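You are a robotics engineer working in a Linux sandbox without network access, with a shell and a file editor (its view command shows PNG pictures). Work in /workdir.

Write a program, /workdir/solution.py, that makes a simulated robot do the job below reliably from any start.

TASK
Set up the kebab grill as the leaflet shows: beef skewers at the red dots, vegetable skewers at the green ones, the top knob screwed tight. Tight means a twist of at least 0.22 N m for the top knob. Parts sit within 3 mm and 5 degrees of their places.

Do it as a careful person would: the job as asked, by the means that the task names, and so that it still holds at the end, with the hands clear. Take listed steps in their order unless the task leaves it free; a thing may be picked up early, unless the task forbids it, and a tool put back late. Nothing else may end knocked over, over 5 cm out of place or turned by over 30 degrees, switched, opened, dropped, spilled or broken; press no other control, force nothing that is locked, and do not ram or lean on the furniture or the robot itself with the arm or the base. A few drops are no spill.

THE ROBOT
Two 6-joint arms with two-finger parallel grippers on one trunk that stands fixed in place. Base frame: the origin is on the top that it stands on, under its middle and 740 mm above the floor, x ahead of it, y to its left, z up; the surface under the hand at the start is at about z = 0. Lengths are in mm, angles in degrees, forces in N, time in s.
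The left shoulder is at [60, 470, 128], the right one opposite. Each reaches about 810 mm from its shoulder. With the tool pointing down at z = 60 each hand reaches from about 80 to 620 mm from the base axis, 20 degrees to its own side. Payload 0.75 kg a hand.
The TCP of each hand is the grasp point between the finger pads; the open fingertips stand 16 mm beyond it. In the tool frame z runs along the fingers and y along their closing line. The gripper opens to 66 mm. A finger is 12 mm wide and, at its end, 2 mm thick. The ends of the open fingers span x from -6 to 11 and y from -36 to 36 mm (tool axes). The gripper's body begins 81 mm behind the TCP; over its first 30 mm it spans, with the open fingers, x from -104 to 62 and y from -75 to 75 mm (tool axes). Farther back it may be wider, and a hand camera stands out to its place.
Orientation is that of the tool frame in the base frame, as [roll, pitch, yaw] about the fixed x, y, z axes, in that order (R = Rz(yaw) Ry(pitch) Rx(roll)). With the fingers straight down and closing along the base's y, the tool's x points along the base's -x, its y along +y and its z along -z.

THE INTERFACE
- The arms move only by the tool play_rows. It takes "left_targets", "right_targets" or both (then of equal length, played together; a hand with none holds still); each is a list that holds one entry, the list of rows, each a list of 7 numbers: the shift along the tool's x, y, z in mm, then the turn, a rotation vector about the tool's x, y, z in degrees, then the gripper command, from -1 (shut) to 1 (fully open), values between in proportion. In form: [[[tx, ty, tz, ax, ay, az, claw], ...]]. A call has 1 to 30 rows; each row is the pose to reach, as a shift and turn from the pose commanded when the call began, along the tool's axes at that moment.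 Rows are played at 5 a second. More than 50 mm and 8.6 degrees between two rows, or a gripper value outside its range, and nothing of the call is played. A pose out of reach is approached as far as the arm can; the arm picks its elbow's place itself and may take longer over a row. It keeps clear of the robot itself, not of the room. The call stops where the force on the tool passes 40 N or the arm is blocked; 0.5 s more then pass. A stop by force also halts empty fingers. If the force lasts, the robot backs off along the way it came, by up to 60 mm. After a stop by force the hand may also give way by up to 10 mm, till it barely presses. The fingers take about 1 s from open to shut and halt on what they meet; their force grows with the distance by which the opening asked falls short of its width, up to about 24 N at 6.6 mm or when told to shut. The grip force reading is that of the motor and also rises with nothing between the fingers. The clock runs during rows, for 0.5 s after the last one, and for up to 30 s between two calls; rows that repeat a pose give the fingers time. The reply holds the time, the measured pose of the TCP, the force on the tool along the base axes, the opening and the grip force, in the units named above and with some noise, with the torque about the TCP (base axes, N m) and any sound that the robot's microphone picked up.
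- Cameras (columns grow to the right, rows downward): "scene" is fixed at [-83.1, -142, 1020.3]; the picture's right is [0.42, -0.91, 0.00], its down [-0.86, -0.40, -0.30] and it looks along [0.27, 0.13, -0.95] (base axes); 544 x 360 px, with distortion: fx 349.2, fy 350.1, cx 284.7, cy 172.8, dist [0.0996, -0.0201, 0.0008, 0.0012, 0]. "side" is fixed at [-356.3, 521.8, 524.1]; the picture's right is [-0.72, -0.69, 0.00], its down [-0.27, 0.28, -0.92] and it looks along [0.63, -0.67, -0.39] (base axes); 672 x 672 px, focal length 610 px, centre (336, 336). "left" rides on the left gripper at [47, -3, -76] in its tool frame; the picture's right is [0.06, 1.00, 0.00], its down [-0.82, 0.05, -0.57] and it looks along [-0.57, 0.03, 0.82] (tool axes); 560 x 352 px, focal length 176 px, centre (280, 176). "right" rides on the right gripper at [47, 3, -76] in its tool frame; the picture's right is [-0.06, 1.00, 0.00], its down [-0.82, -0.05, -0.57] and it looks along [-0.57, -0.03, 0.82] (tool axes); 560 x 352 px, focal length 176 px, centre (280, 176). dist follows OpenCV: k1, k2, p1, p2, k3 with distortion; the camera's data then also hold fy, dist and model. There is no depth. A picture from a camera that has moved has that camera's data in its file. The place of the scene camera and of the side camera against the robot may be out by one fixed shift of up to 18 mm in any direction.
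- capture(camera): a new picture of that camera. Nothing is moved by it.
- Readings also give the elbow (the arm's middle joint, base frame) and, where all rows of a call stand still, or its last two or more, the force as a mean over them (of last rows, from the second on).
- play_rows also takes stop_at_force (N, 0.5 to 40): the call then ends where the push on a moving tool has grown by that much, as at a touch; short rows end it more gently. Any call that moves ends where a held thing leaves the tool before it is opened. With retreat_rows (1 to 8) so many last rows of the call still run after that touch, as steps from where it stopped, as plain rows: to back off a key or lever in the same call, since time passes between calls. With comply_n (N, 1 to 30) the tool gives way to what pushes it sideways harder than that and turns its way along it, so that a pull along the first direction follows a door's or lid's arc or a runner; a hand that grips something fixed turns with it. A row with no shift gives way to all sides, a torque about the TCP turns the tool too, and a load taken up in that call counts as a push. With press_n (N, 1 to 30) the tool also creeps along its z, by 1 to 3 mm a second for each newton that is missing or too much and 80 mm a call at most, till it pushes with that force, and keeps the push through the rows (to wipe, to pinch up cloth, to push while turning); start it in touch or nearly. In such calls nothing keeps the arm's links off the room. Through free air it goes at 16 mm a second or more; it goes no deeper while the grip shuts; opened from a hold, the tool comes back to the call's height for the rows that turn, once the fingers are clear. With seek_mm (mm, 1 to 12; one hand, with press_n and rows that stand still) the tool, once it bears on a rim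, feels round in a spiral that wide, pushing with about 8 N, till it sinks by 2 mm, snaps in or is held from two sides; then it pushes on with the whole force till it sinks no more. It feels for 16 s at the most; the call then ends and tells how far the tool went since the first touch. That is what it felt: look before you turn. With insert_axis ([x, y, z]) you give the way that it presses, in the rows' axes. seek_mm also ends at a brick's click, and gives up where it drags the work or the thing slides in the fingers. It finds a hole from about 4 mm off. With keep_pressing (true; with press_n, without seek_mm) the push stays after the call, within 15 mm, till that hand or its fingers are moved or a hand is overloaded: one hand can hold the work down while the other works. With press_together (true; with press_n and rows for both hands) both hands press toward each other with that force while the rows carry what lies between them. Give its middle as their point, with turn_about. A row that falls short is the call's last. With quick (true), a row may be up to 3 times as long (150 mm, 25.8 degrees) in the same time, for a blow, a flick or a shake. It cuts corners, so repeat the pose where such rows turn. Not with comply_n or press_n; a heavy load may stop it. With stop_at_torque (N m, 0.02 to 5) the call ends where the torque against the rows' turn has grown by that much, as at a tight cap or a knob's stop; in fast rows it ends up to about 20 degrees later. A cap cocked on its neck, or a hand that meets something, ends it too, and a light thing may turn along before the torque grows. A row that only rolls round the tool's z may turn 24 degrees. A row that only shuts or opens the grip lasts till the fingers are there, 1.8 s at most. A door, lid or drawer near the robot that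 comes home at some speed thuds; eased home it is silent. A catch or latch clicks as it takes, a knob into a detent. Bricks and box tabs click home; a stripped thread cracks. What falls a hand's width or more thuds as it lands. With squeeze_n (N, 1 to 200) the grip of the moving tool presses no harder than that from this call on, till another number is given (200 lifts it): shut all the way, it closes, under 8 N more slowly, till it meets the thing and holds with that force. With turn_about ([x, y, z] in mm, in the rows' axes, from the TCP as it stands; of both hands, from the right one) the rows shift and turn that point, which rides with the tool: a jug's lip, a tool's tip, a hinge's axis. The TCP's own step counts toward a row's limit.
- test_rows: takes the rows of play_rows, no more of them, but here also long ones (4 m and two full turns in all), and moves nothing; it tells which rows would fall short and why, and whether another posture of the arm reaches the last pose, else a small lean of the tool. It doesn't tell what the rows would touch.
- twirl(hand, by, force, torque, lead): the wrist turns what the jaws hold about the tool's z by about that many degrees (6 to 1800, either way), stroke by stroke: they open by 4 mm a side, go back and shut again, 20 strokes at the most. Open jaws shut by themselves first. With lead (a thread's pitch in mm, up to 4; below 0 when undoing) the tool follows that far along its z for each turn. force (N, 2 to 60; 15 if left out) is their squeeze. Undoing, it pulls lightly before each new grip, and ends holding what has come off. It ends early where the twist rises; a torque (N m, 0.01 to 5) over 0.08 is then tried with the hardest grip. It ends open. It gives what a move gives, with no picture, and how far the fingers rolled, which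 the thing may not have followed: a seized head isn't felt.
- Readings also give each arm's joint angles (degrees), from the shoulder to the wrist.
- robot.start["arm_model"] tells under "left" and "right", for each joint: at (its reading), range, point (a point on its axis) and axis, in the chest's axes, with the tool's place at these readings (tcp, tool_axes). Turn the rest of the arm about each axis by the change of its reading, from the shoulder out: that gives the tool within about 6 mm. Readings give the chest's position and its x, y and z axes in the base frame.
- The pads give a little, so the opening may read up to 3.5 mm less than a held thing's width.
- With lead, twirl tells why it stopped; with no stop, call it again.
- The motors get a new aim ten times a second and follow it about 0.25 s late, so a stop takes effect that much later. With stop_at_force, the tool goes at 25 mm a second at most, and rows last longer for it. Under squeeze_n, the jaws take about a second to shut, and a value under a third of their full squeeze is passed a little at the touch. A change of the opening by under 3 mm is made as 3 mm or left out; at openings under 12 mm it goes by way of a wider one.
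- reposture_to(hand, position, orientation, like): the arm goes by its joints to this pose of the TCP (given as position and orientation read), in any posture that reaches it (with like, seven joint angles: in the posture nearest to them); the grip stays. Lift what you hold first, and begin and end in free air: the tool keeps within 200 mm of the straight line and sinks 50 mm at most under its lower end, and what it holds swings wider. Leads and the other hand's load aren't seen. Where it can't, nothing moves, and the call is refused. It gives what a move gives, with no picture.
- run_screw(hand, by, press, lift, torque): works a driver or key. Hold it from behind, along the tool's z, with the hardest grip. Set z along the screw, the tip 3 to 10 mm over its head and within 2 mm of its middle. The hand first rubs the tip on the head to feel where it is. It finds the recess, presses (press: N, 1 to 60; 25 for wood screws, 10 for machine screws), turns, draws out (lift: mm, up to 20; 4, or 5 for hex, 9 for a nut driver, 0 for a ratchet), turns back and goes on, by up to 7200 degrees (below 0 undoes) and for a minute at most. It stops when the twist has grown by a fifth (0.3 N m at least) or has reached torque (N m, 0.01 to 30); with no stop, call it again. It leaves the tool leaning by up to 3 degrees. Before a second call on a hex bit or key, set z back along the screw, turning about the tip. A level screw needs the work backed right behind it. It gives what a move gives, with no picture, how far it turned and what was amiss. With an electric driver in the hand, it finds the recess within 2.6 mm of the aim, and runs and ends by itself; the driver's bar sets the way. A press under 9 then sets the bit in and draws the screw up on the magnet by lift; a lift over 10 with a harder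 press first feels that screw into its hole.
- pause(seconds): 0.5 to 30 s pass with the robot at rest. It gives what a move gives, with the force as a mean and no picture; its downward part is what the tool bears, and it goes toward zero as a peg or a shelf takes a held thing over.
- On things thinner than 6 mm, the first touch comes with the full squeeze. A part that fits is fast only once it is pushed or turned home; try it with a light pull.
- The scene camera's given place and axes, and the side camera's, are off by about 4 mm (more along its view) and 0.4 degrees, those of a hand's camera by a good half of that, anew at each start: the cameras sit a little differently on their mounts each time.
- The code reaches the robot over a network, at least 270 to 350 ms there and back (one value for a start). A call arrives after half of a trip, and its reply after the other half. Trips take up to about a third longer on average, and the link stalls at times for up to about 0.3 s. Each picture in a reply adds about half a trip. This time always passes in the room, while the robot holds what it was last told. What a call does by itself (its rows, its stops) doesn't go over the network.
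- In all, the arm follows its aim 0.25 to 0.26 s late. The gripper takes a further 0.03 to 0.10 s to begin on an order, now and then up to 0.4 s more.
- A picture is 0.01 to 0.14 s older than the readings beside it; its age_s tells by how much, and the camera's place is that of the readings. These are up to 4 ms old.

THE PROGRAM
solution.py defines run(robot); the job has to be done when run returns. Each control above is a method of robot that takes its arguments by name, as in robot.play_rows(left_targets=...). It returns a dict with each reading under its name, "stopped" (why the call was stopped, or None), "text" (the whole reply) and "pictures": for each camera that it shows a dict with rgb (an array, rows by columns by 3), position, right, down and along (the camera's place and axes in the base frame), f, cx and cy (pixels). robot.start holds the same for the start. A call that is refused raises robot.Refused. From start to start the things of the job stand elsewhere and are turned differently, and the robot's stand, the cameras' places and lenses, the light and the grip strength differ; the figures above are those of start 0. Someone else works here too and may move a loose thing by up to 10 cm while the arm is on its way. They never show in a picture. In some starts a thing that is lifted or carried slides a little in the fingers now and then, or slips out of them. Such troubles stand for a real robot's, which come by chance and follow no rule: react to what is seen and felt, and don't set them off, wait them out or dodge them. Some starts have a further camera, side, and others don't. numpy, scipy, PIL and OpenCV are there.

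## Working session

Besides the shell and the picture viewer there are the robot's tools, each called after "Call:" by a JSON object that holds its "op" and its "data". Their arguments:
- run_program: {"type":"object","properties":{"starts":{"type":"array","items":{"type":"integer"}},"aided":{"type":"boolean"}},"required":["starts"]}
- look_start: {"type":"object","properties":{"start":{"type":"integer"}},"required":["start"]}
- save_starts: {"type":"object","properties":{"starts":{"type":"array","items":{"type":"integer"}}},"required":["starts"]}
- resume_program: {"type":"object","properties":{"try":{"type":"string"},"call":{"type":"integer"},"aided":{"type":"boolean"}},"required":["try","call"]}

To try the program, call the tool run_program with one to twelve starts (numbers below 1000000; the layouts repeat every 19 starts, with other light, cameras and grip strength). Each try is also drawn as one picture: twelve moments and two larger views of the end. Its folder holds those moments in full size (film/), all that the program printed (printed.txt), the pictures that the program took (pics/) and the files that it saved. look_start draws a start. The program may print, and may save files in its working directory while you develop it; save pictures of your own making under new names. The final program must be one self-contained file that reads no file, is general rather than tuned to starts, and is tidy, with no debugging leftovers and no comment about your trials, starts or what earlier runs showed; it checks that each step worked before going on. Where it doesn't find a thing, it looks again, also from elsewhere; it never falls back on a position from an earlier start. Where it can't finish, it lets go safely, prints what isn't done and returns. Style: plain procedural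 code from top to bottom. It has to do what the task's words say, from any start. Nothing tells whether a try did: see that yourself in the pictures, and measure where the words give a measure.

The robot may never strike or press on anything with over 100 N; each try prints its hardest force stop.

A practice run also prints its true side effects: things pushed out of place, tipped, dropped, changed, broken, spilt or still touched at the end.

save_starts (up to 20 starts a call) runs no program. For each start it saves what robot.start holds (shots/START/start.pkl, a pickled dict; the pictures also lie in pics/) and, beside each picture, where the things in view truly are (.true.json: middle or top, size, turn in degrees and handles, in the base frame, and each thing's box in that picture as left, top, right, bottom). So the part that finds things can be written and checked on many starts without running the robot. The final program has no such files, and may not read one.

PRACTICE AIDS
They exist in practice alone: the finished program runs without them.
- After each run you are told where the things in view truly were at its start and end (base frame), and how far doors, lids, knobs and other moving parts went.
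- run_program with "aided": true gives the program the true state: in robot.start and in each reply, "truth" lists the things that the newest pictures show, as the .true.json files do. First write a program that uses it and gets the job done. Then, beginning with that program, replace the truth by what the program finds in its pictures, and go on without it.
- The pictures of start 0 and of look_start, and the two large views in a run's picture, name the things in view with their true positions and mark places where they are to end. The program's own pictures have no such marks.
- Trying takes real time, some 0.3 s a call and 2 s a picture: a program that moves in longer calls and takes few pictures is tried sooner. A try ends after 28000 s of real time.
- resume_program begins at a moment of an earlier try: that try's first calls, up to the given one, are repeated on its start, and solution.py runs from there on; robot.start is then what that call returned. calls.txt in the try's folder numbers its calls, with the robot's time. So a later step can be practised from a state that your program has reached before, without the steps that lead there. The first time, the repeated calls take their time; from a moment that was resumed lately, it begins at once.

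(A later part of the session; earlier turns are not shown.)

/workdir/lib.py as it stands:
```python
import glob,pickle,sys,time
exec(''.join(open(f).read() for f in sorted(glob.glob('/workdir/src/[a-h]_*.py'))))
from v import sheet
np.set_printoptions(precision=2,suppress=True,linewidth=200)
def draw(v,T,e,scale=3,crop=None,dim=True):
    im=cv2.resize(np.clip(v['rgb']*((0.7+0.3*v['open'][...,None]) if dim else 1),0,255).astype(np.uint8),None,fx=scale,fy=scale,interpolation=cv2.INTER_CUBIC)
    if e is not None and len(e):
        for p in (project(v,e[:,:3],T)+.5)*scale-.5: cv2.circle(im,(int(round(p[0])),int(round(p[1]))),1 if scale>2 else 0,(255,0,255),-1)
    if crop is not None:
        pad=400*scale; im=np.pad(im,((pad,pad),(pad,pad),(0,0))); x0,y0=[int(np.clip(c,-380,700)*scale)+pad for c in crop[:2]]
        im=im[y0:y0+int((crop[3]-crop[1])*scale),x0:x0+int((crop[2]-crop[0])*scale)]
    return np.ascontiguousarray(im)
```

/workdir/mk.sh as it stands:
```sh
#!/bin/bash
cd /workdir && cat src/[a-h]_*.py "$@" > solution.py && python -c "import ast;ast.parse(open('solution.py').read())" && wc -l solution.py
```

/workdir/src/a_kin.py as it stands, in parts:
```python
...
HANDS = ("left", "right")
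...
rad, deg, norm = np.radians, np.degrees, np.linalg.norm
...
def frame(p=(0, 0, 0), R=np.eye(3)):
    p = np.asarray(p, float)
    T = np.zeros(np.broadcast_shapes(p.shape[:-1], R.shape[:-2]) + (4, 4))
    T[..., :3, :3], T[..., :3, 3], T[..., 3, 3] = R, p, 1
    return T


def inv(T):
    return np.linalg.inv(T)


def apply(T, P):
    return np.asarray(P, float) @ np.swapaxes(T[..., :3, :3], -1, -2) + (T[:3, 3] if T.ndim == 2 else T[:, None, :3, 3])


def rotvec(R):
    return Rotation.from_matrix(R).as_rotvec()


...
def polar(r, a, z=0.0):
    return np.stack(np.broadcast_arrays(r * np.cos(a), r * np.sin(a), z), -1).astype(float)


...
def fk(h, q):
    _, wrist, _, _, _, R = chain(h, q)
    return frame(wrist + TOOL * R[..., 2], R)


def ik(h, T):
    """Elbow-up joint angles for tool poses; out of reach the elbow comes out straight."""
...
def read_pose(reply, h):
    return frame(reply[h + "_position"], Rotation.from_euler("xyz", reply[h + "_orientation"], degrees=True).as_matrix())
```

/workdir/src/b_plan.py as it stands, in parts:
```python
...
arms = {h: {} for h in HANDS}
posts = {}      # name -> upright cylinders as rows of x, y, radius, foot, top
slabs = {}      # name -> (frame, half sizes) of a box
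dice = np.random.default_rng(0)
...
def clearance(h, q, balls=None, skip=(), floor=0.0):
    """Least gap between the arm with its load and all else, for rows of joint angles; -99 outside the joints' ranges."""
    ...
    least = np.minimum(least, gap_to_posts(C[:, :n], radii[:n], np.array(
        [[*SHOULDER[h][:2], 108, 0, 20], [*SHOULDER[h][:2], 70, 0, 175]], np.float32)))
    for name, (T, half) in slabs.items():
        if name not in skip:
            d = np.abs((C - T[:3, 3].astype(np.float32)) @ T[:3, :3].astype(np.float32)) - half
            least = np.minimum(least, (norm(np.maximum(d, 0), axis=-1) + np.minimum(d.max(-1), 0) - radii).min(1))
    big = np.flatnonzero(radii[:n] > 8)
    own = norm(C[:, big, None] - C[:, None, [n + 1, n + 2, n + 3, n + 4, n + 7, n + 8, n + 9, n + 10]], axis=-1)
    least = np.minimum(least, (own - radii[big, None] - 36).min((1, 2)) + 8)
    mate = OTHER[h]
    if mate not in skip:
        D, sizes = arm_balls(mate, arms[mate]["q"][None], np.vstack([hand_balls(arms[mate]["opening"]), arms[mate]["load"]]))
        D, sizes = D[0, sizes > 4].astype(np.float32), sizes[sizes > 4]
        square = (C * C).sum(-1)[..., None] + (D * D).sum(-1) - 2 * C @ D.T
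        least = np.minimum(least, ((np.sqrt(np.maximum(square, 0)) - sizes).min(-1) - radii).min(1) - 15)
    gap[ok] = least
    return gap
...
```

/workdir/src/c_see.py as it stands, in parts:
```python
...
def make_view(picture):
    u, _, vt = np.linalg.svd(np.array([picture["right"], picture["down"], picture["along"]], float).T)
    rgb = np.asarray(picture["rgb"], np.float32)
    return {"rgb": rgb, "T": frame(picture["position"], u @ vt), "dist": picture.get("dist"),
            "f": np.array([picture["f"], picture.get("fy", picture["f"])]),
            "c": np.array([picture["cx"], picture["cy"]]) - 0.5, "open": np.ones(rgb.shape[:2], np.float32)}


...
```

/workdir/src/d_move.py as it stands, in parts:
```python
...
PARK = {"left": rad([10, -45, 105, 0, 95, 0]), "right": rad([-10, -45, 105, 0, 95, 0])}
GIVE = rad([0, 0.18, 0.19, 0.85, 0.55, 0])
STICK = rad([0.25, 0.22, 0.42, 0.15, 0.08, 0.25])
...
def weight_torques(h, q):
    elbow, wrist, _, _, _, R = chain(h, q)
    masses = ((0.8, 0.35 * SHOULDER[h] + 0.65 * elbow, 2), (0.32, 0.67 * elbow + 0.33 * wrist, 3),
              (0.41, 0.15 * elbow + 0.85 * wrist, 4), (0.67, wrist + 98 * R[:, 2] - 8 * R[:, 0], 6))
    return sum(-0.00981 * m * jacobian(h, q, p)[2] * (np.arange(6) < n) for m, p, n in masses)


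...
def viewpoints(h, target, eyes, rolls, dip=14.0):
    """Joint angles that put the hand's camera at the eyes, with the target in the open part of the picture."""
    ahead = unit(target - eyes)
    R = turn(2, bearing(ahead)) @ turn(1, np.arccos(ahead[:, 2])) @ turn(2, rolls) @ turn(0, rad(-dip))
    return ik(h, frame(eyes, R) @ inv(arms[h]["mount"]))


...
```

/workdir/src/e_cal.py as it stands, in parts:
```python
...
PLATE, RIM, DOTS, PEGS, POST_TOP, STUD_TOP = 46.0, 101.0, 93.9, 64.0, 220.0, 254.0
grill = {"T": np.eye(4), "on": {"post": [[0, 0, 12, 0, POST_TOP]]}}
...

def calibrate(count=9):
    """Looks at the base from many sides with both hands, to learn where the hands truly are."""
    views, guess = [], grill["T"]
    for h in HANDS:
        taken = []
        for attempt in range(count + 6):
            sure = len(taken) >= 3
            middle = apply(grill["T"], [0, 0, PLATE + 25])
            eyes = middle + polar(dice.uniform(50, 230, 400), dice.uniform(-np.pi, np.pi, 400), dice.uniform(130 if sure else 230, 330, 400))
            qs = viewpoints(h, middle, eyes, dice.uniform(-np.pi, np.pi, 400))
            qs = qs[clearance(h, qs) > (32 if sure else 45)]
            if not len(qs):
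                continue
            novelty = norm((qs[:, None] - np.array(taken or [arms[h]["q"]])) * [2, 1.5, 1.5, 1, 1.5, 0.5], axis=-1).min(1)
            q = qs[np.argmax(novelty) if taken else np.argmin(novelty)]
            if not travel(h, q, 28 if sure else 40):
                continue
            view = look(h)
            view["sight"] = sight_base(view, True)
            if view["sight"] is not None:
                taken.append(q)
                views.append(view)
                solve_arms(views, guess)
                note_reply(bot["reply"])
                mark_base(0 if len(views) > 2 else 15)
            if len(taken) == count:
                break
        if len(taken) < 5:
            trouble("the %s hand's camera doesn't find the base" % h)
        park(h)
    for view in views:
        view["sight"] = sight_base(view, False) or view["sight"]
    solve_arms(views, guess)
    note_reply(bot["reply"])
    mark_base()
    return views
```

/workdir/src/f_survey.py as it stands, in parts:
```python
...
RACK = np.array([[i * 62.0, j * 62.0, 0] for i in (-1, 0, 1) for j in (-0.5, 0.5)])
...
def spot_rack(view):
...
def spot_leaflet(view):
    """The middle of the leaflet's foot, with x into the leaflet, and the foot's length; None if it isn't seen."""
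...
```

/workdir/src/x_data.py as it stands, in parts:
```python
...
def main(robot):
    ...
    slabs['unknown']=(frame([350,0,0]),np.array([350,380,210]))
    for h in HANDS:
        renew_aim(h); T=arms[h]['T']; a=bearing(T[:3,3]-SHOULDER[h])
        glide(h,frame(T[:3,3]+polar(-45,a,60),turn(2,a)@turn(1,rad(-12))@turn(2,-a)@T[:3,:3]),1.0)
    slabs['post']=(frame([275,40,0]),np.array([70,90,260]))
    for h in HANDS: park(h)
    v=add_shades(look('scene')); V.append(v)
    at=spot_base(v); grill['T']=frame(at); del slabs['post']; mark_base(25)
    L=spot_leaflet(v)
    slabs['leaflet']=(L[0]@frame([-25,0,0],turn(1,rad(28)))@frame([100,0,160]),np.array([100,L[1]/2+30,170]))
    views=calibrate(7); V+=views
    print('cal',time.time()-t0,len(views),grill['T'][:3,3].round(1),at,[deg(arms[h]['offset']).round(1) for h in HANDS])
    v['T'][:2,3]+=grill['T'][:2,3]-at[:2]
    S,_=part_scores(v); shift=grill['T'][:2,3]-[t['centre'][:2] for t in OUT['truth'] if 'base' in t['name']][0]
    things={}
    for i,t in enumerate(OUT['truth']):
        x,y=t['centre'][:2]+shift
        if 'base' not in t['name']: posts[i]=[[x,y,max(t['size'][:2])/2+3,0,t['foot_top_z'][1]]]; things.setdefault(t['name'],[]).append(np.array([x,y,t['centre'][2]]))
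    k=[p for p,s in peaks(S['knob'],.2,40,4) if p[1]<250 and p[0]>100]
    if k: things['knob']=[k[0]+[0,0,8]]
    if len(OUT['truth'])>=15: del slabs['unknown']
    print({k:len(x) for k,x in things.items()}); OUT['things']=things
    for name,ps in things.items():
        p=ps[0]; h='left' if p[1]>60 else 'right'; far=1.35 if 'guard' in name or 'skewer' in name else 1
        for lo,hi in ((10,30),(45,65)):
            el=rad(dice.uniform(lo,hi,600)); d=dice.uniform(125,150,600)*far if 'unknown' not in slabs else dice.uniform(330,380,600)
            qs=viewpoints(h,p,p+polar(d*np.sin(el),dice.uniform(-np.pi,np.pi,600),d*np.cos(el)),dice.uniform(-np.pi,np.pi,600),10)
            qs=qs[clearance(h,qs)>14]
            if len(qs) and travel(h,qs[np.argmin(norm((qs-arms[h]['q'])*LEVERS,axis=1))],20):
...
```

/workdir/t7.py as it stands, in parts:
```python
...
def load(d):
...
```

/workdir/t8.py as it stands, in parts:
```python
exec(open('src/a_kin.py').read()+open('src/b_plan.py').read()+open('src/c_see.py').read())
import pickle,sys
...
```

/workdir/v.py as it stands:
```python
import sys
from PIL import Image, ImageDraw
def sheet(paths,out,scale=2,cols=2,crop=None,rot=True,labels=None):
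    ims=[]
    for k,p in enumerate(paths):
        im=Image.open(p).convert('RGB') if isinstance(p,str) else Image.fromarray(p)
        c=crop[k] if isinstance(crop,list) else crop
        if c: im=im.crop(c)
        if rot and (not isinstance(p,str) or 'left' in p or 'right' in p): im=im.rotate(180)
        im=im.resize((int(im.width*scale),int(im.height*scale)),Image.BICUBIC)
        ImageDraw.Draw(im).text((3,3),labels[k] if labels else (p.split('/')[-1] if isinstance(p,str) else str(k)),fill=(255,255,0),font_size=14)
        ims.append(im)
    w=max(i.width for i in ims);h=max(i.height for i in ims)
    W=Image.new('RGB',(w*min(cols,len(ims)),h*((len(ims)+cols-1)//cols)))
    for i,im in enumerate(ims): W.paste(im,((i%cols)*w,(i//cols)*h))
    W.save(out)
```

Call:
{"op": "run_program", "data": {"starts": [0,2,3,9,12,13], "aided": true}}

```text
start 0: the program crashed; ended at 14 s after 7 calls; force stops 0; side effects: none; picture: runs/005_start0/film.png
truly, at the start (base frame, mm): kebab grill base middle [310.0, -8.0, 127.0], turned -89.0 degrees; heater collar middle [470.0, -193.0, 10.0], turned -79.0 degrees; heater guard middle [482.0, 81.0, 82.0], turned 88.0 degrees; drip cup middle [156.0, -282.0, 21.0], turned -40.0 degrees; beef skewer middle [181.0, 241.0, 107.0], turned -70.0 degrees; drip cup middle [235.0, -370.0, 21.0], turned 145.0 degrees; vegetable skewer middle [202.0, 182.0, 107.0], turned -70.0 degrees; drip cup middle [408.0, -336.0, 21.0], turned -175.0 degrees; beef skewer middle [261.0, 203.0, 107.0], turned -70.0 degrees; drip cup middle [245.0, -218.0, 21.0], turned 139.0 degrees; vegetable skewer middle [240.0, 262.0, 107.0], turned -70.0 degrees; drip cup middle [331.0, -214.0, 21.0], turned -30.0 degrees; beef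 skewer middle [298.0, 283.0, 107.0], turned -70.0 degrees; drip cup middle [143.0, -20.0, 21.0], turned -140.0 degrees; vegetable skewer middle [319.0, 225.0, 107.0], turned -70.0 degrees; top star middle [478.0, 203.0, 8.0], turned 101.0 degrees
truly, at the end (base frame, mm): kebab grill base middle [310.0, -8.0, 127.0], turned -89.0 degrees; heater collar middle [470.0, -193.0, 10.0], turned -79.0 degrees; heater guard middle [482.0, 81.0, 82.0], turned 88.0 degrees; drip cup middle [156.0, -282.0, 21.0], turned -40.0 degrees; beef skewer middle [181.0, 241.0, 107.0], turned -70.0 degrees; drip cup middle [235.0, -370.0, 21.0], turned 145.0 degrees; vegetable skewer middle [202.0, 182.0, 107.0], turned -70.0 degrees; drip cup middle [408.0, -336.0, 21.0], turned -175.0 degrees; beef skewer middle [261.0, 203.0, 107.0], turned -70.0 degrees; drip cup middle [245.0, -218.0, 21.0], turned 139.0 degrees; vegetable skewer middle [240.0, 262.0, 107.0], turned -70.0 degrees; drip cup middle [331.0, -214.0, 21.0], turned -30.0 degrees; beef skewer middle [298.0, 283.0, 107.0], turned -70.0 degrees; drip cup middle [143.0, -20.0, 21.0], turned -140.0 degrees; vegetable skewer middle [319.0, 225.0, 107.0], turned -70.0 degrees; top star middle [478.0, 203.0, 8.0], turned 101.0 degrees
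Traceback (most recent call last):
  File "solution.py", line 848, in run
    try: main(robot)
         ~~~~^^^^^^^
  File "solution.py", line 868, in main
    views=calibrate(7); V+=views
  File "solution.py", line 725, in calibrate
    trouble("the %s hand's camera doesn't find the base" % h)
    ~~~~~~~^^^^^^^^^^^^^^^^^^^^^^^^^^^^^^^^^^^^^^^^^^^^^^^^^^
  File "solution.py", line 432, in trouble
    raise RuntimeError(why)
RuntimeError: the left hand's camera doesn't find the base

start 2: the program crashed; ended at 13 s after 7 calls; force stops 0; side effects: none; picture: runs/005_start2/film.png
truly, at the start (base frame, mm): kebab grill base middle [240.0, 50.0, 127.0], turned 177.0 degrees; heater collar middle [397.0, -118.0, 10.0], turned 152.0 degrees; heater guard middle [450.0, 252.0, 82.0], turned -84.0 degrees; drip cup middle [332.0, -242.0, 21.0], turned 104.0 degrees; beef skewer middle [258.0, 266.0, 107.0], turned -89.0 degrees; drip cup middle [63.0, -281.0, 21.0], turned 78.0 degrees; vegetable skewer middle [259.0, 204.0, 107.0], turned -89.0 degrees; drip cup middle [234.0, -179.0, 21.0], turned -29.0 degrees; beef skewer middle [321.0, 205.0, 107.0], turned -89.0 degrees; drip cup middle [168.0, -285.0, 21.0], turned -28.0 degrees; vegetable skewer middle [320.0, 267.0, 107.0], turned -89.0 degrees; drip cup middle [418.0, -316.0, 21.0], turned -21.0 degrees; beef skewer middle [382.0, 267.0, 107.0], turned -89.0 degrees; drip cup middle [265.0, -367.0, 21.0], turned 57.0 degrees; vegetable skewer middle [383.0, 205.0, 107.0], turned -89.0 degrees; top star middle [522.0, 121.0, 8.0], turned -96.0 degrees
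truly, at the end (base frame, mm): kebab grill base middle [240.0, 50.0, 127.0], turned 177.0 degrees; heater collar middle [397.0, -118.0, 10.0], turned 152.0 degrees; heater guard middle [450.0, 252.0, 82.0], turned -84.0 degrees; drip cup middle [332.0, -242.0, 21.0], turned 104.0 degrees; beef skewer middle [258.0, 266.0, 107.0], turned -89.0 degrees; drip cup middle [63.0, -281.0, 21.0], turned 78.0 degrees; vegetable skewer middle [259.0, 204.0, 107.0], turned -89.0 degrees; drip cup middle [234.0, -179.0, 21.0], turned -29.0 degrees; beef skewer middle [321.0, 205.0, 107.0], turned -89.0 degrees; drip cup middle [168.0, -285.0, 21.0], turned -28.0 degrees; vegetable skewer middle [320.0, 267.0, 107.0], turned -89.0 degrees; drip cup middle [418.0, -316.0, 21.0], turned -21.0 degrees; beef skewer middle [382.0, 267.0, 107.0], turned -89.0 degrees; drip cup middle [265.0, -367.0, 21.0], turned 57.0 degrees; vegetable skewer middle [383.0, 205.0, 107.0], turned -89.0 degrees; top star middle [522.0, 121.0, 8.0], turned -96.0 degrees
Traceback (most recent call last):
  File "solution.py", line 848, in run
    try: main(robot)
         ~~~~^^^^^^^
  File "solution.py", line 868, in main
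    views=calibrate(7); V+=views
  File "solution.py", line 725, in calibrate
    trouble("the %s hand's camera doesn't find the base" % h)
    ~~~~~~~^^^^^^^^^^^^^^^^^^^^^^^^^^^^^^^^^^^^^^^^^^^^^^^^^^
  File "solution.py", line 432, in trouble
    raise RuntimeError(why)
RuntimeError: the left hand's camera doesn't find the base

start 3: the program crashed; ended at 14 s after 7 calls; force stops 0; side effects: none; picture: runs/005_start3/film.png
truly, at the start (base frame, mm): kebab grill base middle [318.0, 8.0, 127.0], turned -85.0 degrees; heater collar middle [478.0, -206.0, 10.0], turned 13.0 degrees; heater guard middle [482.0, -19.0, 82.0], turned -56.0 degrees; drip cup middle [111.0, -77.0, 21.0], turned -13.0 degrees; beef skewer middle [279.0, 244.0, 107.0], turned -78.0 degrees; drip cup middle [245.0, -186.0, 21.0], turned 157.0 degrees; vegetable skewer middle [292.0, 184.0, 107.0], turned -78.0 degrees; drip cup middle [117.0, -224.0, 21.0], turned 157.0 degrees; beef skewer middle [353.0, 197.0, 107.0], turned -78.0 degrees; drip cup middle [272.0, -323.0, 21.0], turned -37.0 degrees; vegetable skewer middle [339.0, 258.0, 107.0], turned -78.0 degrees; drip cup middle [383.0, -167.0, 21.0], turned -105.0 degrees; beef skewer middle [400.0, 271.0, 107.0], turned -78.0 degrees; drip cup middle [399.0, -361.0, 21.0], turned 105.0 degrees; vegetable skewer middle [413.0, 211.0, 107.0], turned -78.0 degrees; top star middle [581.0, 139.0, 8.0], turned 177.0 degrees
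truly, at the end (base frame, mm): kebab grill base middle [318.0, 8.0, 127.0], turned -85.0 degrees; heater collar middle [478.0, -206.0, 10.0], turned 13.0 degrees; heater guard middle [482.0, -19.0, 82.0], turned -56.0 degrees; drip cup middle [111.0, -77.0, 21.0], turned -13.0 degrees; beef skewer middle [279.0, 244.0, 107.0], turned -78.0 degrees; drip cup middle [245.0, -186.0, 21.0], turned 157.0 degrees; vegetable skewer middle [292.0, 184.0, 107.0], turned -78.0 degrees; drip cup middle [117.0, -224.0, 21.0], turned 157.0 degrees; beef skewer middle [353.0, 197.0, 107.0], turned -78.0 degrees; drip cup middle [272.0, -323.0, 21.0], turned -37.0 degrees; vegetable skewer middle [339.0, 258.0, 107.0], turned -78.0 degrees; drip cup middle [383.0, -167.0, 21.0], turned -105.0 degrees; beef skewer middle [400.0, 271.0, 107.0], turned -78.0 degrees; drip cup middle [399.0, -361.0, 21.0], turned 105.0 degrees; vegetable skewer middle [413.0, 211.0, 107.0], turned -78.0 degrees; top star middle [581.0, 139.0, 8.0], turned 177.0 degrees
Traceback (most recent call last):
  File "solution.py", line 848, in run
    try: main(robot)
         ~~~~^^^^^^^
  File "solution.py", line 868, in main
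    views=calibrate(7); V+=views
  File "solution.py", line 725, in calibrate
    trouble("the %s hand's camera doesn't find the base" % h)
    ~~~~~~~^^^^^^^^^^^^^^^^^^^^^^^^^^^^^^^^^^^^^^^^^^^^^^^^^^
  File "solution.py", line 432, in trouble
    raise RuntimeError(why)
RuntimeError: the left hand's camera doesn't find the base

start 9: the program crashed; ended at 15 s after 7 calls; force stops 0; side effects: none; picture: runs/005_start9/film.png
truly, at the start (base frame, mm): kebab grill base middle [289.0, 22.0, 127.0], turned -76.0 degrees; heater collar middle [174.0, -372.0, 10.0], turned 105.0 degrees; heater guard middle [469.0, -67.0, 82.0], turned -32.0 degrees; drip cup middle [136.0, -150.0, 21.0], turned 179.0 degrees; beef skewer middle [276.0, 251.0, 107.0], turned -92.0 degrees; drip cup middle [444.0, -381.0, 21.0], turned 137.0 degrees; vegetable skewer middle [274.0, 189.0, 107.0], turned -92.0 degrees; drip cup middle [427.0, -265.0, 21.0], turned -142.0 degrees; beef skewer middle [336.0, 186.0, 107.0], turned -92.0 degrees; drip cup middle [191.0, -247.0, 21.0], turned -134.0 degrees; vegetable skewer middle [338.0, 248.0, 107.0], turned -92.0 degrees; drip cup middle [298.0, -159.0, 21.0], turned -66.0 degrees; beef skewer middle [400.0, 246.0, 107.0], turned -92.0 degrees; drip cup middle [326.0, -268.0, 21.0], turned 61.0 degrees; vegetable skewer middle [398.0, 184.0, 107.0], turned -92.0 degrees; top star middle [580.0, 189.0, 8.0], turned 139.0 degrees
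truly, at the end (base frame, mm): kebab grill base middle [289.0, 22.0, 127.0], turned -76.0 degrees; heater collar middle [174.0, -372.0, 10.0], turned 105.0 degrees; heater guard middle [469.0, -67.0, 82.0], turned -32.0 degrees; drip cup middle [136.0, -150.0, 21.0], turned 179.0 degrees; beef skewer middle [276.0, 251.0, 107.0], turned -92.0 degrees; drip cup middle [444.0, -381.0, 21.0], turned 137.0 degrees; vegetable skewer middle [274.0, 189.0, 107.0], turned -92.0 degrees; drip cup middle [427.0, -265.0, 21.0], turned -142.0 degrees; beef skewer middle [336.0, 186.0, 107.0], turned -92.0 degrees; drip cup middle [191.0, -247.0, 21.0], turned -134.0 degrees; vegetable skewer middle [338.0, 248.0, 107.0], turned -92.0 degrees; drip cup middle [298.0, -159.0, 21.0], turned -66.0 degrees; beef skewer middle [400.0, 246.0, 107.0], turned -92.0 degrees; drip cup middle [326.0, -268.0, 21.0], turned 61.0 degrees; vegetable skewer middle [398.0, 184.0, 107.0], turned -92.0 degrees; top star middle [580.0, 189.0, 8.0], turned 139.0 degrees
Traceback (most recent call last):
  File "solution.py", line 848, in run
    try: main(robot)
         ~~~~^^^^^^^
  File "solution.py", line 868, in main
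    views=calibrate(7); V+=views
  File "solution.py", line 725, in calibrate
    trouble("the %s hand's camera doesn't find the base" % h)
    ~~~~~~~^^^^^^^^^^^^^^^^^^^^^^^^^^^^^^^^^^^^^^^^^^^^^^^^^^
  File "solution.py", line 432, in trouble
    raise RuntimeError(why)
RuntimeError: the left hand's camera doesn't find the base

start 12: the program crashed; ended at 13 s after 7 calls; force stops 0; side effects: none; picture: runs/005_start12/film.png
truly, at the start (base frame, mm): kebab grill base middle [310.0, -10.0, 127.0], turned -90.0 degrees; heater collar middle [452.0, -262.0, 10.0], turned -44.0 degrees; heater guard middle [580.0, 194.0, 82.0], turned -126.0 degrees; drip cup middle [216.0, -212.0, 21.0], turned -111.0 degrees; beef skewer middle [221.0, 270.0, 107.0], turned -102.0 degrees; drip cup middle [327.0, -277.0, 21.0], turned 165.0 degrees; vegetable skewer middle [208.0, 209.0, 107.0], turned -102.0 degrees; drip cup middle [291.0, -171.0, 21.0], turned 1.0 degrees; beef skewer middle [269.0, 196.0, 107.0], turned -102.0 degrees; drip cup middle [42.0, -184.0, 21.0], turned -64.0 degrees; vegetable skewer middle [282.0, 257.0, 107.0], turned -102.0 degrees; drip cup middle [157.0, -81.0, 21.0], turned -154.0 degrees; beef skewer middle [343.0, 244.0, 107.0], turned -102.0 degrees; drip cup middle [225.0, -374.0, 21.0], turned 157.0 degrees; vegetable skewer middle [330.0, 183.0, 107.0], turned -102.0 degrees; top star middle [511.0, 77.0, 8.0], turned -89.0 degrees
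truly, at the end (base frame, mm): kebab grill base middle [310.0, -10.0, 127.0], turned -90.0 degrees; heater collar middle [452.0, -262.0, 10.0], turned -44.0 degrees; heater guard middle [580.0, 194.0, 82.0], turned -126.0 degrees; drip cup middle [216.0, -212.0, 21.0], turned -111.0 degrees; beef skewer middle [221.0, 270.0, 107.0], turned -102.0 degrees; drip cup middle [327.0, -277.0, 21.0], turned 165.0 degrees; vegetable skewer middle [208.0, 209.0, 107.0], turned -102.0 degrees; drip cup middle [291.0, -171.0, 21.0], turned 1.0 degrees; beef skewer middle [269.0, 196.0, 107.0], turned -102.0 degrees; drip cup middle [42.0, -184.0, 21.0], turned -64.0 degrees; vegetable skewer middle [282.0, 257.0, 107.0], turned -102.0 degrees; drip cup middle [157.0, -81.0, 21.0], turned -154.0 degrees; beef skewer middle [343.0, 244.0, 107.0], turned -102.0 degrees; drip cup middle [225.0, -374.0, 21.0], turned 157.0 degrees; vegetable skewer middle [330.0, 183.0, 107.0], turned -102.0 degrees; top star middle [511.0, 77.0, 8.0], turned -89.0 degrees
Traceback (most recent call last):
  File "solution.py", line 848, in run
    try: main(robot)
         ~~~~^^^^^^^
  File "solution.py", line 868, in main
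    views=calibrate(7); V+=views
  File "solution.py", line 725, in calibrate
    trouble("the %s hand's camera doesn't find the base" % h)
    ~~~~~~~^^^^^^^^^^^^^^^^^^^^^^^^^^^^^^^^^^^^^^^^^^^^^^^^^^
  File "solution.py", line 432, in trouble
    raise RuntimeError(why)
RuntimeError: the left hand's camera doesn't find the base

start 13: the program crashed; ended at 14 s after 7 calls; force stops 0; side effects: none; picture: runs/005_start13/film.png
truly, at the start (base frame, mm): kebab grill base middle [316.0, 28.0, 127.0], turned 180.0 degrees; heater collar middle [474.0, -73.0, 10.0], turned -4.0 degrees; heater guard middle [555.0, 60.0, 82.0], turned -125.0 degrees; drip cup middle [144.0, -208.0, 21.0], turned -122.0 degrees; beef skewer middle [204.0, 233.0, 107.0], turned -63.0 degrees; drip cup middle [163.0, -308.0, 21.0], turned 19.0 degrees; vegetable skewer middle [232.0, 178.0, 107.0], turned -63.0 degrees; drip cup middle [265.0, -192.0, 21.0], turned 104.0 degrees; beef skewer middle [287.0, 206.0, 107.0], turned -63.0 degrees; drip cup middle [102.0, -16.0, 21.0], turned 135.0 degrees; vegetable skewer middle [259.0, 261.0, 107.0], turned -63.0 degrees; drip cup middle [434.0, -235.0, 21.0], turned 154.0 degrees; beef skewer middle [314.0, 290.0, 107.0], turned -63.0 degrees; drip cup middle [250.0, -313.0, 21.0], turned -116.0 degrees; vegetable skewer middle [343.0, 234.0, 107.0], turned -63.0 degrees; top star middle [549.0, 226.0, 8.0], turned -5.0 degrees
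truly, at the end (base frame, mm): kebab grill base middle [316.0, 28.0, 127.0], turned 180.0 degrees; heater collar middle [474.0, -73.0, 10.0], turned -4.0 degrees; heater guard middle [555.0, 60.0, 82.0], turned -125.0 degrees; drip cup middle [144.0, -208.0, 21.0], turned -122.0 degrees; beef skewer middle [204.0, 233.0, 107.0], turned -63.0 degrees; drip cup middle [163.0, -308.0, 21.0], turned 19.0 degrees; vegetable skewer middle [232.0, 178.0, 107.0], turned -63.0 degrees; drip cup middle [265.0, -192.0, 21.0], turned 104.0 degrees; beef skewer middle [287.0, 206.0, 107.0], turned -63.0 degrees; drip cup middle [102.0, -16.0, 21.0], turned 135.0 degrees; vegetable skewer middle [259.0, 261.0, 107.0], turned -63.0 degrees; drip cup middle [434.0, -235.0, 21.0], turned 154.0 degrees; beef skewer middle [314.0, 290.0, 107.0], turned -63.0 degrees; drip cup middle [250.0, -313.0, 21.0], turned -116.0 degrees; vegetable skewer middle [343.0, 234.0, 107.0], turned -63.0 degrees; top star middle [549.0, 226.0, 8.0], turned -5.0 degrees
Traceback (most recent call last):
  File "solution.py", line 848, in run
    try: main(robot)
         ~~~~^^^^^^^
  File "solution.py", line 868, in main
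    views=calibrate(7); V+=views
  File "solution.py", line 725, in calibrate
    trouble("the %s hand's camera doesn't find the base" % h)
    ~~~~~~~^^^^^^^^^^^^^^^^^^^^^^^^^^^^^^^^^^^^^^^^^^^^^^^^^^
  File "solution.py", line 432, in trouble
    raise RuntimeError(why)
RuntimeError: the left hand's camera doesn't find the base
```

```bash
cd /workdir && cat > fake.py <<'E'
# offline robot: perfect joints, checks the row limits; pictures are blank
import json
def truth(s):
    th={}
    for f in glob.glob('/workdir/shots/%d/pics/*.true.json'%(s%19)):
        for t in json.load(open(f))['things']: th[(t['name'],tuple(t['centre']))]=t
    return list(th.values())
class Fake:
    class Refused(Exception): pass
    def __init__(s,n,scene=None):
        s.start=pickle.load(open('/workdir/shots/%d/start.pkl'%n,'rb')); s.start['truth']=truth(n); s.scene=scene
        s.cmd={h:read_pose(s.start,h) for h in HANDS}; s.mount={h:inv(s.cmd[h])@make_view(s.start['pictures'][h])['T'] for h in HANDS}
        s.open={h:66. for h in HANDS}; s.clock=0; s.calls=0; s.pics=0; s.width={h:0 for h in HANDS}; s.way={h:np.zeros(6) for h in HANDS}
        s.q={h:ik(h,s.cmd[h]) for h in HANDS}
    def step(s,h,T):
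        qc=ik(h,T); assert norm(fk(h,qc)[:3,3]-T[:3,3])<0.1,'out of reach'
        assert np.abs(qc-s.q[h]).max()<0.5,'jump'
        g=weight_torques(h,qc); c=qc+GIVE*g; b=STICK+[0,rad(.065)*abs(g[1]),0,0,0,0]; s.q[h]=np.clip(s.q[h],c-b,c+b)
    def reply(s):
        r={'clock':s.clock,'stopped':None,'text':''}; s.calls+=1
        for h in HANDS:
            T=fk(h,s.q[h]); r.update({h+'_position':T[:3,3].tolist(),h+'_orientation':Rotation.from_matrix(T[:3,:3]).as_euler('xyz',degrees=True).tolist(),h+'_opening':max(s.open[h],s.width[h]),h+'_force':[0,0,0],h+'_moment':[0,0,0],h+'_grasp_force':0})
        return r
    def play_rows(s,left_targets=None,right_targets=None,**k):
        for h,t in (('left',left_targets),('right',right_targets)):
            if t is None: continue
            rows=np.array(t[0]); assert 1<=len(rows)<=30,len(rows); prev=s.cmd[h]
            for r in rows:
                T=s.cmd[h]@frame(r[:3],Rotation.from_rotvec(rad(r[3:6])).as_matrix()); D=inv(prev)@T; w=deg(rotvec(D[:3,:3]))
                assert norm(D[:3,3])<=50 and norm(w)<=8.6 and -1<=r[6]<=1,('row too long',norm(D[:3,3]),w)
                prev=T; s.step(h,T)
            s.cmd[h]=prev; s.open[h]=(rows[-1,6]+1)*33; s.clock+=.2*len(rows)+.9
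        return s.reply()
    def reposture_to(s,hand,position,orientation):
        s.cmd[hand]=frame(position,Rotation.from_euler('xyz',orientation,degrees=True).as_matrix()); s.step(hand,s.cmd[hand]); s.clock+=1.7
        return s.reply()
    def pause(s,seconds): s.clock+=seconds; return s.reply()
    def capture(s,camera):
        p=dict(s.start['pictures'][camera]); s.pics+=1
        if camera in HANDS:
            T=fk(camera,s.q[camera])@s.mount[camera]; p.update(position=T[:3,3],right=T[:3,0],down=T[:3,1],along=T[:3,2])
        elif s.scene is not None: p=s.scene
        return {'pictures':{camera:p}}
E
cat > t19.py <<'E'
exec(open('lib.py').read()); exec(open('fake.py').read()); exec(open('src/x_data.py').read())
s=int(sys.argv[1])
LOG=pickle.load(open('runs/004_start%d/log.pkl'%s,'rb'))
R=Fake(s,[o for n,k,o,c in LOG if n=='capture' and k['camera']=='scene'][0]['pictures']['scene'])
def sight_base(view,rough): return (inv(grill['T'])@view['T'],np.diag([3,3,3,500,500,500.]))
try: main(R)
finally:
    h='left'; middle = apply(grill["T"], [0, 0, PLATE + 25])
    eyes = middle + polar(dice.uniform(50, 230, 400), dice.uniform(-np.pi, np.pi, 400), dice.uniform(230, 330, 400))
    qs = viewpoints(h, middle, eyes, dice.uniform(-np.pi, np.pi, 400)); print(np.sort(clearance(h,qs))[::-1][:200:8],R.calls,R.pics,R.clock)
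E
python t19.py 1 2>&1 | tail
```

```text
[ 58.55  57.58  49.17  44.28  42.06  37.34  35.15  32.44  26.87  23.45  19.67  18.24  15.88  12.97  10.54   7.99   2.84   0.68  -0.92  -3.35  -6.62 -10.32 -12.57 -14.64 -20.36] 6 1 14.4
Traceback (most recent call last):
  File "/workdir/t19.py", line 6, in <module>
    try: main(R)
         ~~~~^^^
  File "<string>", line 24, in main
  File "<string>", line 725, in calibrate
  File "<string>", line 432, in trouble
RuntimeError: the left hand's camera doesn't find the base
```

```bash
cd /workdir && python - <<'E'
s=open('src/b_plan.py').read()
s=s.replace('''(own - radii[big, None] - 36).min((1, 2)) + 8)''','''5 * (own - radii[big, None] - 30).min((1, 2)))''')
open('src/b_plan.py','w').write(s)
E
cat >> t19.py <<'E'
E
time python t19.py 1 2>&1 | tail; python - <<'E'
exec(open('/workdir/lib.py').read())
for h in HANDS: arms[h].update(q=PARK[h],opening=66,load=np.zeros((0,4)))
posts['mast']=[[0,0,55,0,110]]
print(clearance('left',PARK['left']),fk('left',PARK['left'])[:3,3])
slabs['kit']=(frame([450,750,0]),np.array([250,300,220]));print(clearance('left',PARK['left']))
slabs['unknown']=(frame([350,0,0]),np.array([350,380,210]));print(clearance('left',PARK['left']))
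E
```

```text
[ 80.91  57.58  49.17  44.28  42.06  37.34  35.15  32.44  26.87  23.45  19.67  18.24  15.88  12.97  10.54   7.99   2.84   0.68  -0.92  -3.35  -6.62 -10.32 -12.57 -14.64 -20.36] 6 1 14.4
Traceback (most recent call last):
  File "/workdir/t19.py", line 6, in <module>
    try: main(R)
         ~~~~^^^
  File "<string>", line 24, in main
  File "<string>", line 725, in calibrate
  File "<string>", line 432, in trouble
RuntimeError: the left hand's camera doesn't find the base
[152.64] [231.54 500.25 351.25]
[114.26]
[33.56]
real	0m31.227s
user	0m30.433s
sys	0m0.243s
```

```bash
cd /workdir && python - <<'E'
s=open('src/x_data.py').read()
s=s.replace("slabs['unknown']=(frame([350,0,0]),np.array([350,380,210]))","slabs['unknown']=(frame([380,0,0]),np.array([320,320,205]))")
s=s.replace("    L=spot_leaflet(v)\n","    L=spot_leaflet(v); slabs['unknown']=(frame([380,0,0]),np.array([280,300,165])); posts['rack']=[[*p[:2],35,0,205] for p in apply(spot_rack(v),RACK)]\n")
s=s.replace("del slabs['unknown']","del slabs['unknown'],posts['rack']")
open('src/x_data.py','w').write(s)
s=open('src/e_cal.py').read()
s=s.replace("(32 if sure else 45)","(28 if sure else 36)").replace("28 if sure else 40","24 if sure else 30").replace("def calibrate(count=9)","def calibrate(count=7)").replace("if len(taken) < 5","if len(taken) < 4")
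open('src/e_cal.py','w').write(s)
E
time python t19.py 1 2>&1 | tail; time python t19.py 6 2>&1 | tail; ./mk.sh src/x_data.py
```

```text
cal 4.913252353668213 14 [217.5 112.5   0. ] [217.5 112.5   0. ] [array([0., 0., 0., 0., 0., 0.]), array([0., 0., 0., 0., 0., 0.])]
{'heater collar': 1, 'heater guard': 1, 'drip cup': 6, 'beef skewer': 3, 'vegetable skewer': 3, 'top star': 1, 'knob': 1}
real 14.472201108932495
[98.37 88.74 83.56 79.07 74.43 72.41 68.47 66.27 64.84 60.98 56.44 54.41 52.04 49.11 47.   44.94 42.13 38.98 35.14 30.11 27.58 24.94 23.1  19.74 13.59] 48 27 216.99999999999997
cal 4.694579124450684 14 [247.5   0.    0. ] [247.5   0.    0. ] [array([0., 0., 0., 0., 0., 0.]), array([0., 0., 0., 0., 0., 0.])]
{'heater collar': 1, 'heater guard': 1, 'drip cup': 6, 'beef skewer': 3, 'vegetable skewer': 3, 'top star': 1, 'knob': 1}
real 16.401698112487793
[101.64  88.87  80.92  75.77  71.25  66.85  57.9   54.56  51.59  47.29  44.82  40.65  37.67  34.49  32.01  27.39  20.54  13.13  -0.28 -18.2  -99.   -99.   -99.   -99.   -99.  ] 51 29 231.90000000000006
890 solution.py
real	0m15.498s
user	0m14.976s
sys	0m0.643s

real	0m17.341s
user	0m12.775s
sys	0m0.470s
```

Call:
{"op": "run_program", "data": {"starts": [0,9,12,13], "aided": true}}

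```text
start 0: the program ran to its end; ended at 285 s after 93 calls; force stops 0; side effects: none; picture: runs/006_start0/film.png
truly, at the start (base frame, mm): kebab grill base middle [310.0, -8.0, 127.0], turned -89.0 degrees; heater collar middle [470.0, -193.0, 10.0], turned -79.0 degrees; heater guard middle [482.0, 81.0, 82.0], turned 88.0 degrees; drip cup middle [156.0, -282.0, 21.0], turned -40.0 degrees; beef skewer middle [181.0, 241.0, 107.0], turned -70.0 degrees; drip cup middle [235.0, -370.0, 21.0], turned 145.0 degrees; vegetable skewer middle [202.0, 182.0, 107.0], turned -70.0 degrees; drip cup middle [408.0, -336.0, 21.0], turned -175.0 degrees; beef skewer middle [261.0, 203.0, 107.0], turned -70.0 degrees; drip cup middle [245.0, -218.0, 21.0], turned 139.0 degrees; vegetable skewer middle [240.0, 262.0, 107.0], turned -70.0 degrees; drip cup middle [331.0, -214.0, 21.0], turned -30.0 degrees; beef skewer middle [298.0, 283.0, 107.0], turned -70.0 degrees; drip cup middle [143.0, -20.0, 21.0], turned -140.0 degrees; vegetable skewer middle [319.0, 225.0, 107.0], turned -70.0 degrees; top star middle [478.0, 203.0, 8.0], turned 101.0 degrees
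truly, at the end (base frame, mm): kebab grill base middle [310.0, -8.0, 127.0], turned -89.0 degrees; heater collar middle [470.0, -193.0, 10.0], turned -79.0 degrees; heater guard middle [482.0, 81.0, 82.0], turned 88.0 degrees; drip cup middle [156.0, -282.0, 21.0], turned -40.0 degrees; beef skewer middle [181.0, 241.0, 107.0], turned -70.0 degrees; drip cup middle [235.0, -370.0, 21.0], turned 145.0 degrees; vegetable skewer middle [202.0, 182.0, 107.0], turned -70.0 degrees; drip cup middle [408.0, -336.0, 21.0], turned -175.0 degrees; beef skewer middle [261.0, 203.0, 107.0], turned -70.0 degrees; drip cup middle [245.0, -218.0, 21.0], turned 139.0 degrees; vegetable skewer middle [240.0, 262.0, 107.0], turned -70.0 degrees; drip cup middle [331.0, -214.0, 21.0], turned -30.0 degrees; beef skewer middle [298.0, 283.0, 107.0], turned -70.0 degrees; drip cup middle [143.0, -20.0, 21.0], turned -140.0 degrees; vegetable skewer middle [319.0, 225.0, 107.0], turned -70.0 degrees; top star middle [478.0, 203.0, 8.0], turned 101.0 degrees
cal 207.0470323562622 14 [315.9  -7.2  -2.4] [320.   5.   0.] [array([ 0.2,  0.6, -0. ,  0.8, -0.8, -0.2]), array([ 0.4,  0.2,  0.3, -1.1, -2.8,  0.8])]
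{'heater collar': 1, 'heater guard': 1, 'drip cup': 6, 'beef skewer': 3, 'vegetable skewer': 3, 'top star': 1, 'knob': 1}
real 366.13730096817017

start 9: the program crashed; ended at 187 s after 57 calls; force stops 0; side effects: none; picture: runs/006_start9/film.png
truly, at the start (base frame, mm): kebab grill base middle [289.0, 22.0, 127.0], turned -76.0 degrees; heater collar middle [174.0, -372.0, 10.0], turned 105.0 degrees; heater guard middle [469.0, -67.0, 82.0], turned -32.0 degrees; drip cup middle [136.0, -150.0, 21.0], turned 179.0 degrees; beef skewer middle [276.0, 251.0, 107.0], turned -92.0 degrees; drip cup middle [444.0, -381.0, 21.0], turned 137.0 degrees; vegetable skewer middle [274.0, 189.0, 107.0], turned -92.0 degrees; drip cup middle [427.0, -265.0, 21.0], turned -142.0 degrees; beef skewer middle [336.0, 186.0, 107.0], turned -92.0 degrees; drip cup middle [191.0, -247.0, 21.0], turned -134.0 degrees; vegetable skewer middle [338.0, 248.0, 107.0], turned -92.0 degrees; drip cup middle [298.0, -159.0, 21.0], turned -66.0 degrees; beef skewer middle [400.0, 246.0, 107.0], turned -92.0 degrees; drip cup middle [326.0, -268.0, 21.0], turned 61.0 degrees; vegetable skewer middle [398.0, 184.0, 107.0], turned -92.0 degrees; top star middle [580.0, 189.0, 8.0], turned 139.0 degrees
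truly, at the end (base frame, mm): kebab grill base middle [289.0, 22.0, 127.0], turned -76.0 degrees; heater collar middle [174.0, -372.0, 10.0], turned 105.0 degrees; heater guard middle [469.0, -67.0, 82.0], turned -32.0 degrees; drip cup middle [136.0, -150.0, 21.0], turned 179.0 degrees; beef skewer middle [276.0, 251.0, 107.0], turned -92.0 degrees; drip cup middle [444.0, -381.0, 21.0], turned 137.0 degrees; vegetable skewer middle [274.0, 189.0, 107.0], turned -92.0 degrees; drip cup middle [427.0, -265.0, 21.0], turned -142.0 degrees; beef skewer middle [336.0, 186.0, 107.0], turned -92.0 degrees; drip cup middle [191.0, -247.0, 21.0], turned -134.0 degrees; vegetable skewer middle [338.0, 248.0, 107.0], turned -92.0 degrees; drip cup middle [298.0, -159.0, 21.0], turned -66.0 degrees; beef skewer middle [400.0, 246.0, 107.0], turned -92.0 degrees; drip cup middle [326.0, -268.0, 21.0], turned 61.0 degrees; vegetable skewer middle [398.0, 184.0, 107.0], turned -92.0 degrees; top star middle [580.0, 189.0, 8.0], turned 139.0 degrees
cal 218.20973300933838 14 [291.   24.6  -0.6] [295.  25.   0.] [array([ 0.3, -0.2,  0.1,  1. ,  0.5, -1.8]), array([ 0.9,  0. ,  0.2, -0.5, -2.9, -1.2])]
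{'heater collar': 1, 'heater guard': 1, 'drip cup': 6, 'beef skewer': 3, 'vegetable skewer': 3, 'top star': 1, 'knob': 1}
Traceback (most recent call last):
  File "solution.py", line 848, in run
    try: main(robot)
         ~~~~^^^^^^^
  File "solution.py", line 886, in main
    if len(qs) and travel(h,qs[np.argmin(norm((qs-arms[h]['q'])*LEVERS,axis=1))],20):
                   ~~~~~~^^^^^^^^^^^^^^^^^^^^^^^^^^^^^^^^^^^^^^^^^^^^^^^^^^^^^^^^^^^
  File "solution.py", line 569, in travel
    stopped = follow(h, path, 0.7 if len(arm["load"]) else 1.0)
  File "solution.py", line 507, in follow
    stopped = play(h, np.stack([np.interp(t, s, path[:, j]) for j in range(6)], 1), **options)
  File "solution.py", line 472, in play
    reply = call("play_rows", **{h + "_targets": [rows.tolist()]}, **options)
  File "solution.py", line 444, in call
    reply = getattr(bot["robot"], name)(**arguments)
Refused: row 1 steps farther than a row can; nothing moved

start 12: the program ran to its end; ended at 282 s after 98 calls; force stops 0; side effects: none; picture: runs/006_start12/film.png
truly, at the start (base frame, mm): kebab grill base middle [310.0, -10.0, 127.0], turned -90.0 degrees; heater collar middle [452.0, -262.0, 10.0], turned -44.0 degrees; heater guard middle [580.0, 194.0, 82.0], turned -126.0 degrees; drip cup middle [216.0, -212.0, 21.0], turned -111.0 degrees; beef skewer middle [221.0, 270.0, 107.0], turned -102.0 degrees; drip cup middle [327.0, -277.0, 21.0], turned 165.0 degrees; vegetable skewer middle [208.0, 209.0, 107.0], turned -102.0 degrees; drip cup middle [291.0, -171.0, 21.0], turned 1.0 degrees; beef skewer middle [269.0, 196.0, 107.0], turned -102.0 degrees; drip cup middle [42.0, -184.0, 21.0], turned -64.0 degrees; vegetable skewer middle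 [282.0, 257.0, 107.0], turned -102.0 degrees; drip cup middle [157.0, -81.0, 21.0], turned -154.0 degrees; beef skewer middle [343.0, 244.0, 107.0], turned -102.0 degrees; drip cup middle [225.0, -374.0, 21.0], turned 157.0 degrees; vegetable skewer middle [330.0, 183.0, 107.0], turned -102.0 degrees; top star middle [511.0, 77.0, 8.0], turned -89.0 degrees
truly, at the end (base frame, mm): kebab grill base middle [310.0, -10.0, 127.0], turned -90.0 degrees; heater collar middle [452.0, -262.0, 10.0], turned -44.0 degrees; heater guard middle [580.0, 194.0, 82.0], turned -126.0 degrees; drip cup middle [216.0, -212.0, 21.0], turned -111.0 degrees; beef skewer middle [221.0, 270.0, 107.0], turned -102.0 degrees; drip cup middle [327.0, -277.0, 21.0], turned 165.0 degrees; vegetable skewer middle [208.0, 209.0, 107.0], turned -102.0 degrees; drip cup middle [291.0, -171.0, 21.0], turned 1.0 degrees; beef skewer middle [269.0, 196.0, 107.0], turned -102.0 degrees; drip cup middle [42.0, -184.0, 21.0], turned -64.0 degrees; vegetable skewer middle [282.0, 257.0, 107.0], turned -102.0 degrees; drip cup middle [157.0, -81.0, 21.0], turned -154.0 degrees; beef skewer middle [343.0, 244.0, 107.0], turned -102.0 degrees; drip cup middle [225.0, -374.0, 21.0], turned 157.0 degrees; vegetable skewer middle [330.0, 183.0, 107.0], turned -102.0 degrees; top star middle [511.0, 77.0, 8.0], turned -89.0 degrees
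cal 211.89723706245422 14 [307.1 -10.8  -0.5] [295.   -2.5   0. ] [array([ 1. ,  0.1,  0. , -1.8,  2. ,  0.3]), array([ 2.6,  0.2, -0.1, -6.3, -0.3,  2.7])]
{'heater collar': 1, 'heater guard': 1, 'drip cup': 6, 'beef skewer': 3, 'vegetable skewer': 3, 'top star': 1, 'knob': 1}
real 344.08246660232544

start 13: the program ran to its end; ended at 281 s after 96 calls; force stops 0; side effects: none; picture: runs/006_start13/film.png
truly, at the start (base frame, mm): kebab grill base middle [316.0, 28.0, 127.0], turned 180.0 degrees; heater collar middle [474.0, -73.0, 10.0], turned -4.0 degrees; heater guard middle [555.0, 60.0, 82.0], turned -125.0 degrees; drip cup middle [144.0, -208.0, 21.0], turned -122.0 degrees; beef skewer middle [204.0, 233.0, 107.0], turned -63.0 degrees; drip cup middle [163.0, -308.0, 21.0], turned 19.0 degrees; vegetable skewer middle [232.0, 178.0, 107.0], turned -63.0 degrees; drip cup middle [265.0, -192.0, 21.0], turned 104.0 degrees; beef skewer middle [287.0, 206.0, 107.0], turned -63.0 degrees; drip cup middle [102.0, -16.0, 21.0], turned 135.0 degrees; vegetable skewer middle [259.0, 261.0, 107.0], turned -63.0 degrees; drip cup middle [434.0, -235.0, 21.0], turned 154.0 degrees; beef skewer middle [314.0, 290.0, 107.0], turned -63.0 degrees; drip cup middle [250.0, -313.0, 21.0], turned -116.0 degrees; vegetable skewer middle [343.0, 234.0, 107.0], turned -63.0 degrees; top star middle [549.0, 226.0, 8.0], turned -5.0 degrees
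truly, at the end (base frame, mm): kebab grill base middle [316.0, 28.0, 127.0], turned 180.0 degrees; heater collar middle [474.0, -73.0, 10.0], turned -4.0 degrees; heater guard middle [555.0, 60.0, 82.0], turned -125.0 degrees; drip cup middle [144.0, -208.0, 21.0], turned -122.0 degrees; beef skewer middle [204.0, 233.0, 107.0], turned -63.0 degrees; drip cup middle [163.0, -308.0, 21.0], turned 19.0 degrees; vegetable skewer middle [232.0, 178.0, 107.0], turned -63.0 degrees; drip cup middle [265.0, -192.0, 21.0], turned 104.0 degrees; beef skewer middle [287.0, 206.0, 107.0], turned -63.0 degrees; drip cup middle [102.0, -16.0, 21.0], turned 135.0 degrees; vegetable skewer middle [259.0, 261.0, 107.0], turned -63.0 degrees; drip cup middle [434.0, -235.0, 21.0], turned 154.0 degrees; beef skewer middle [314.0, 290.0, 107.0], turned -63.0 degrees; drip cup middle [250.0, -313.0, 21.0], turned -116.0 degrees; vegetable skewer middle [343.0, 234.0, 107.0], turned -63.0 degrees; top star middle [549.0, 226.0, 8.0], turned -5.0 degrees
cal 195.66683340072632 14 [315.4  27.8  -1.2] [325.  15.   0.] [array([-1.3,  0.3, -0.3,  2.7, -0.5, -1. ]), array([-1.9,  0.2,  0.1,  4. ,  1.2, -2.7])]
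{'heater collar': 1, 'heater guard': 1, 'drip cup': 6, 'beef skewer': 3, 'vegetable skewer': 3, 'top star': 1, 'knob': 1}
real 344.0504107475281
```

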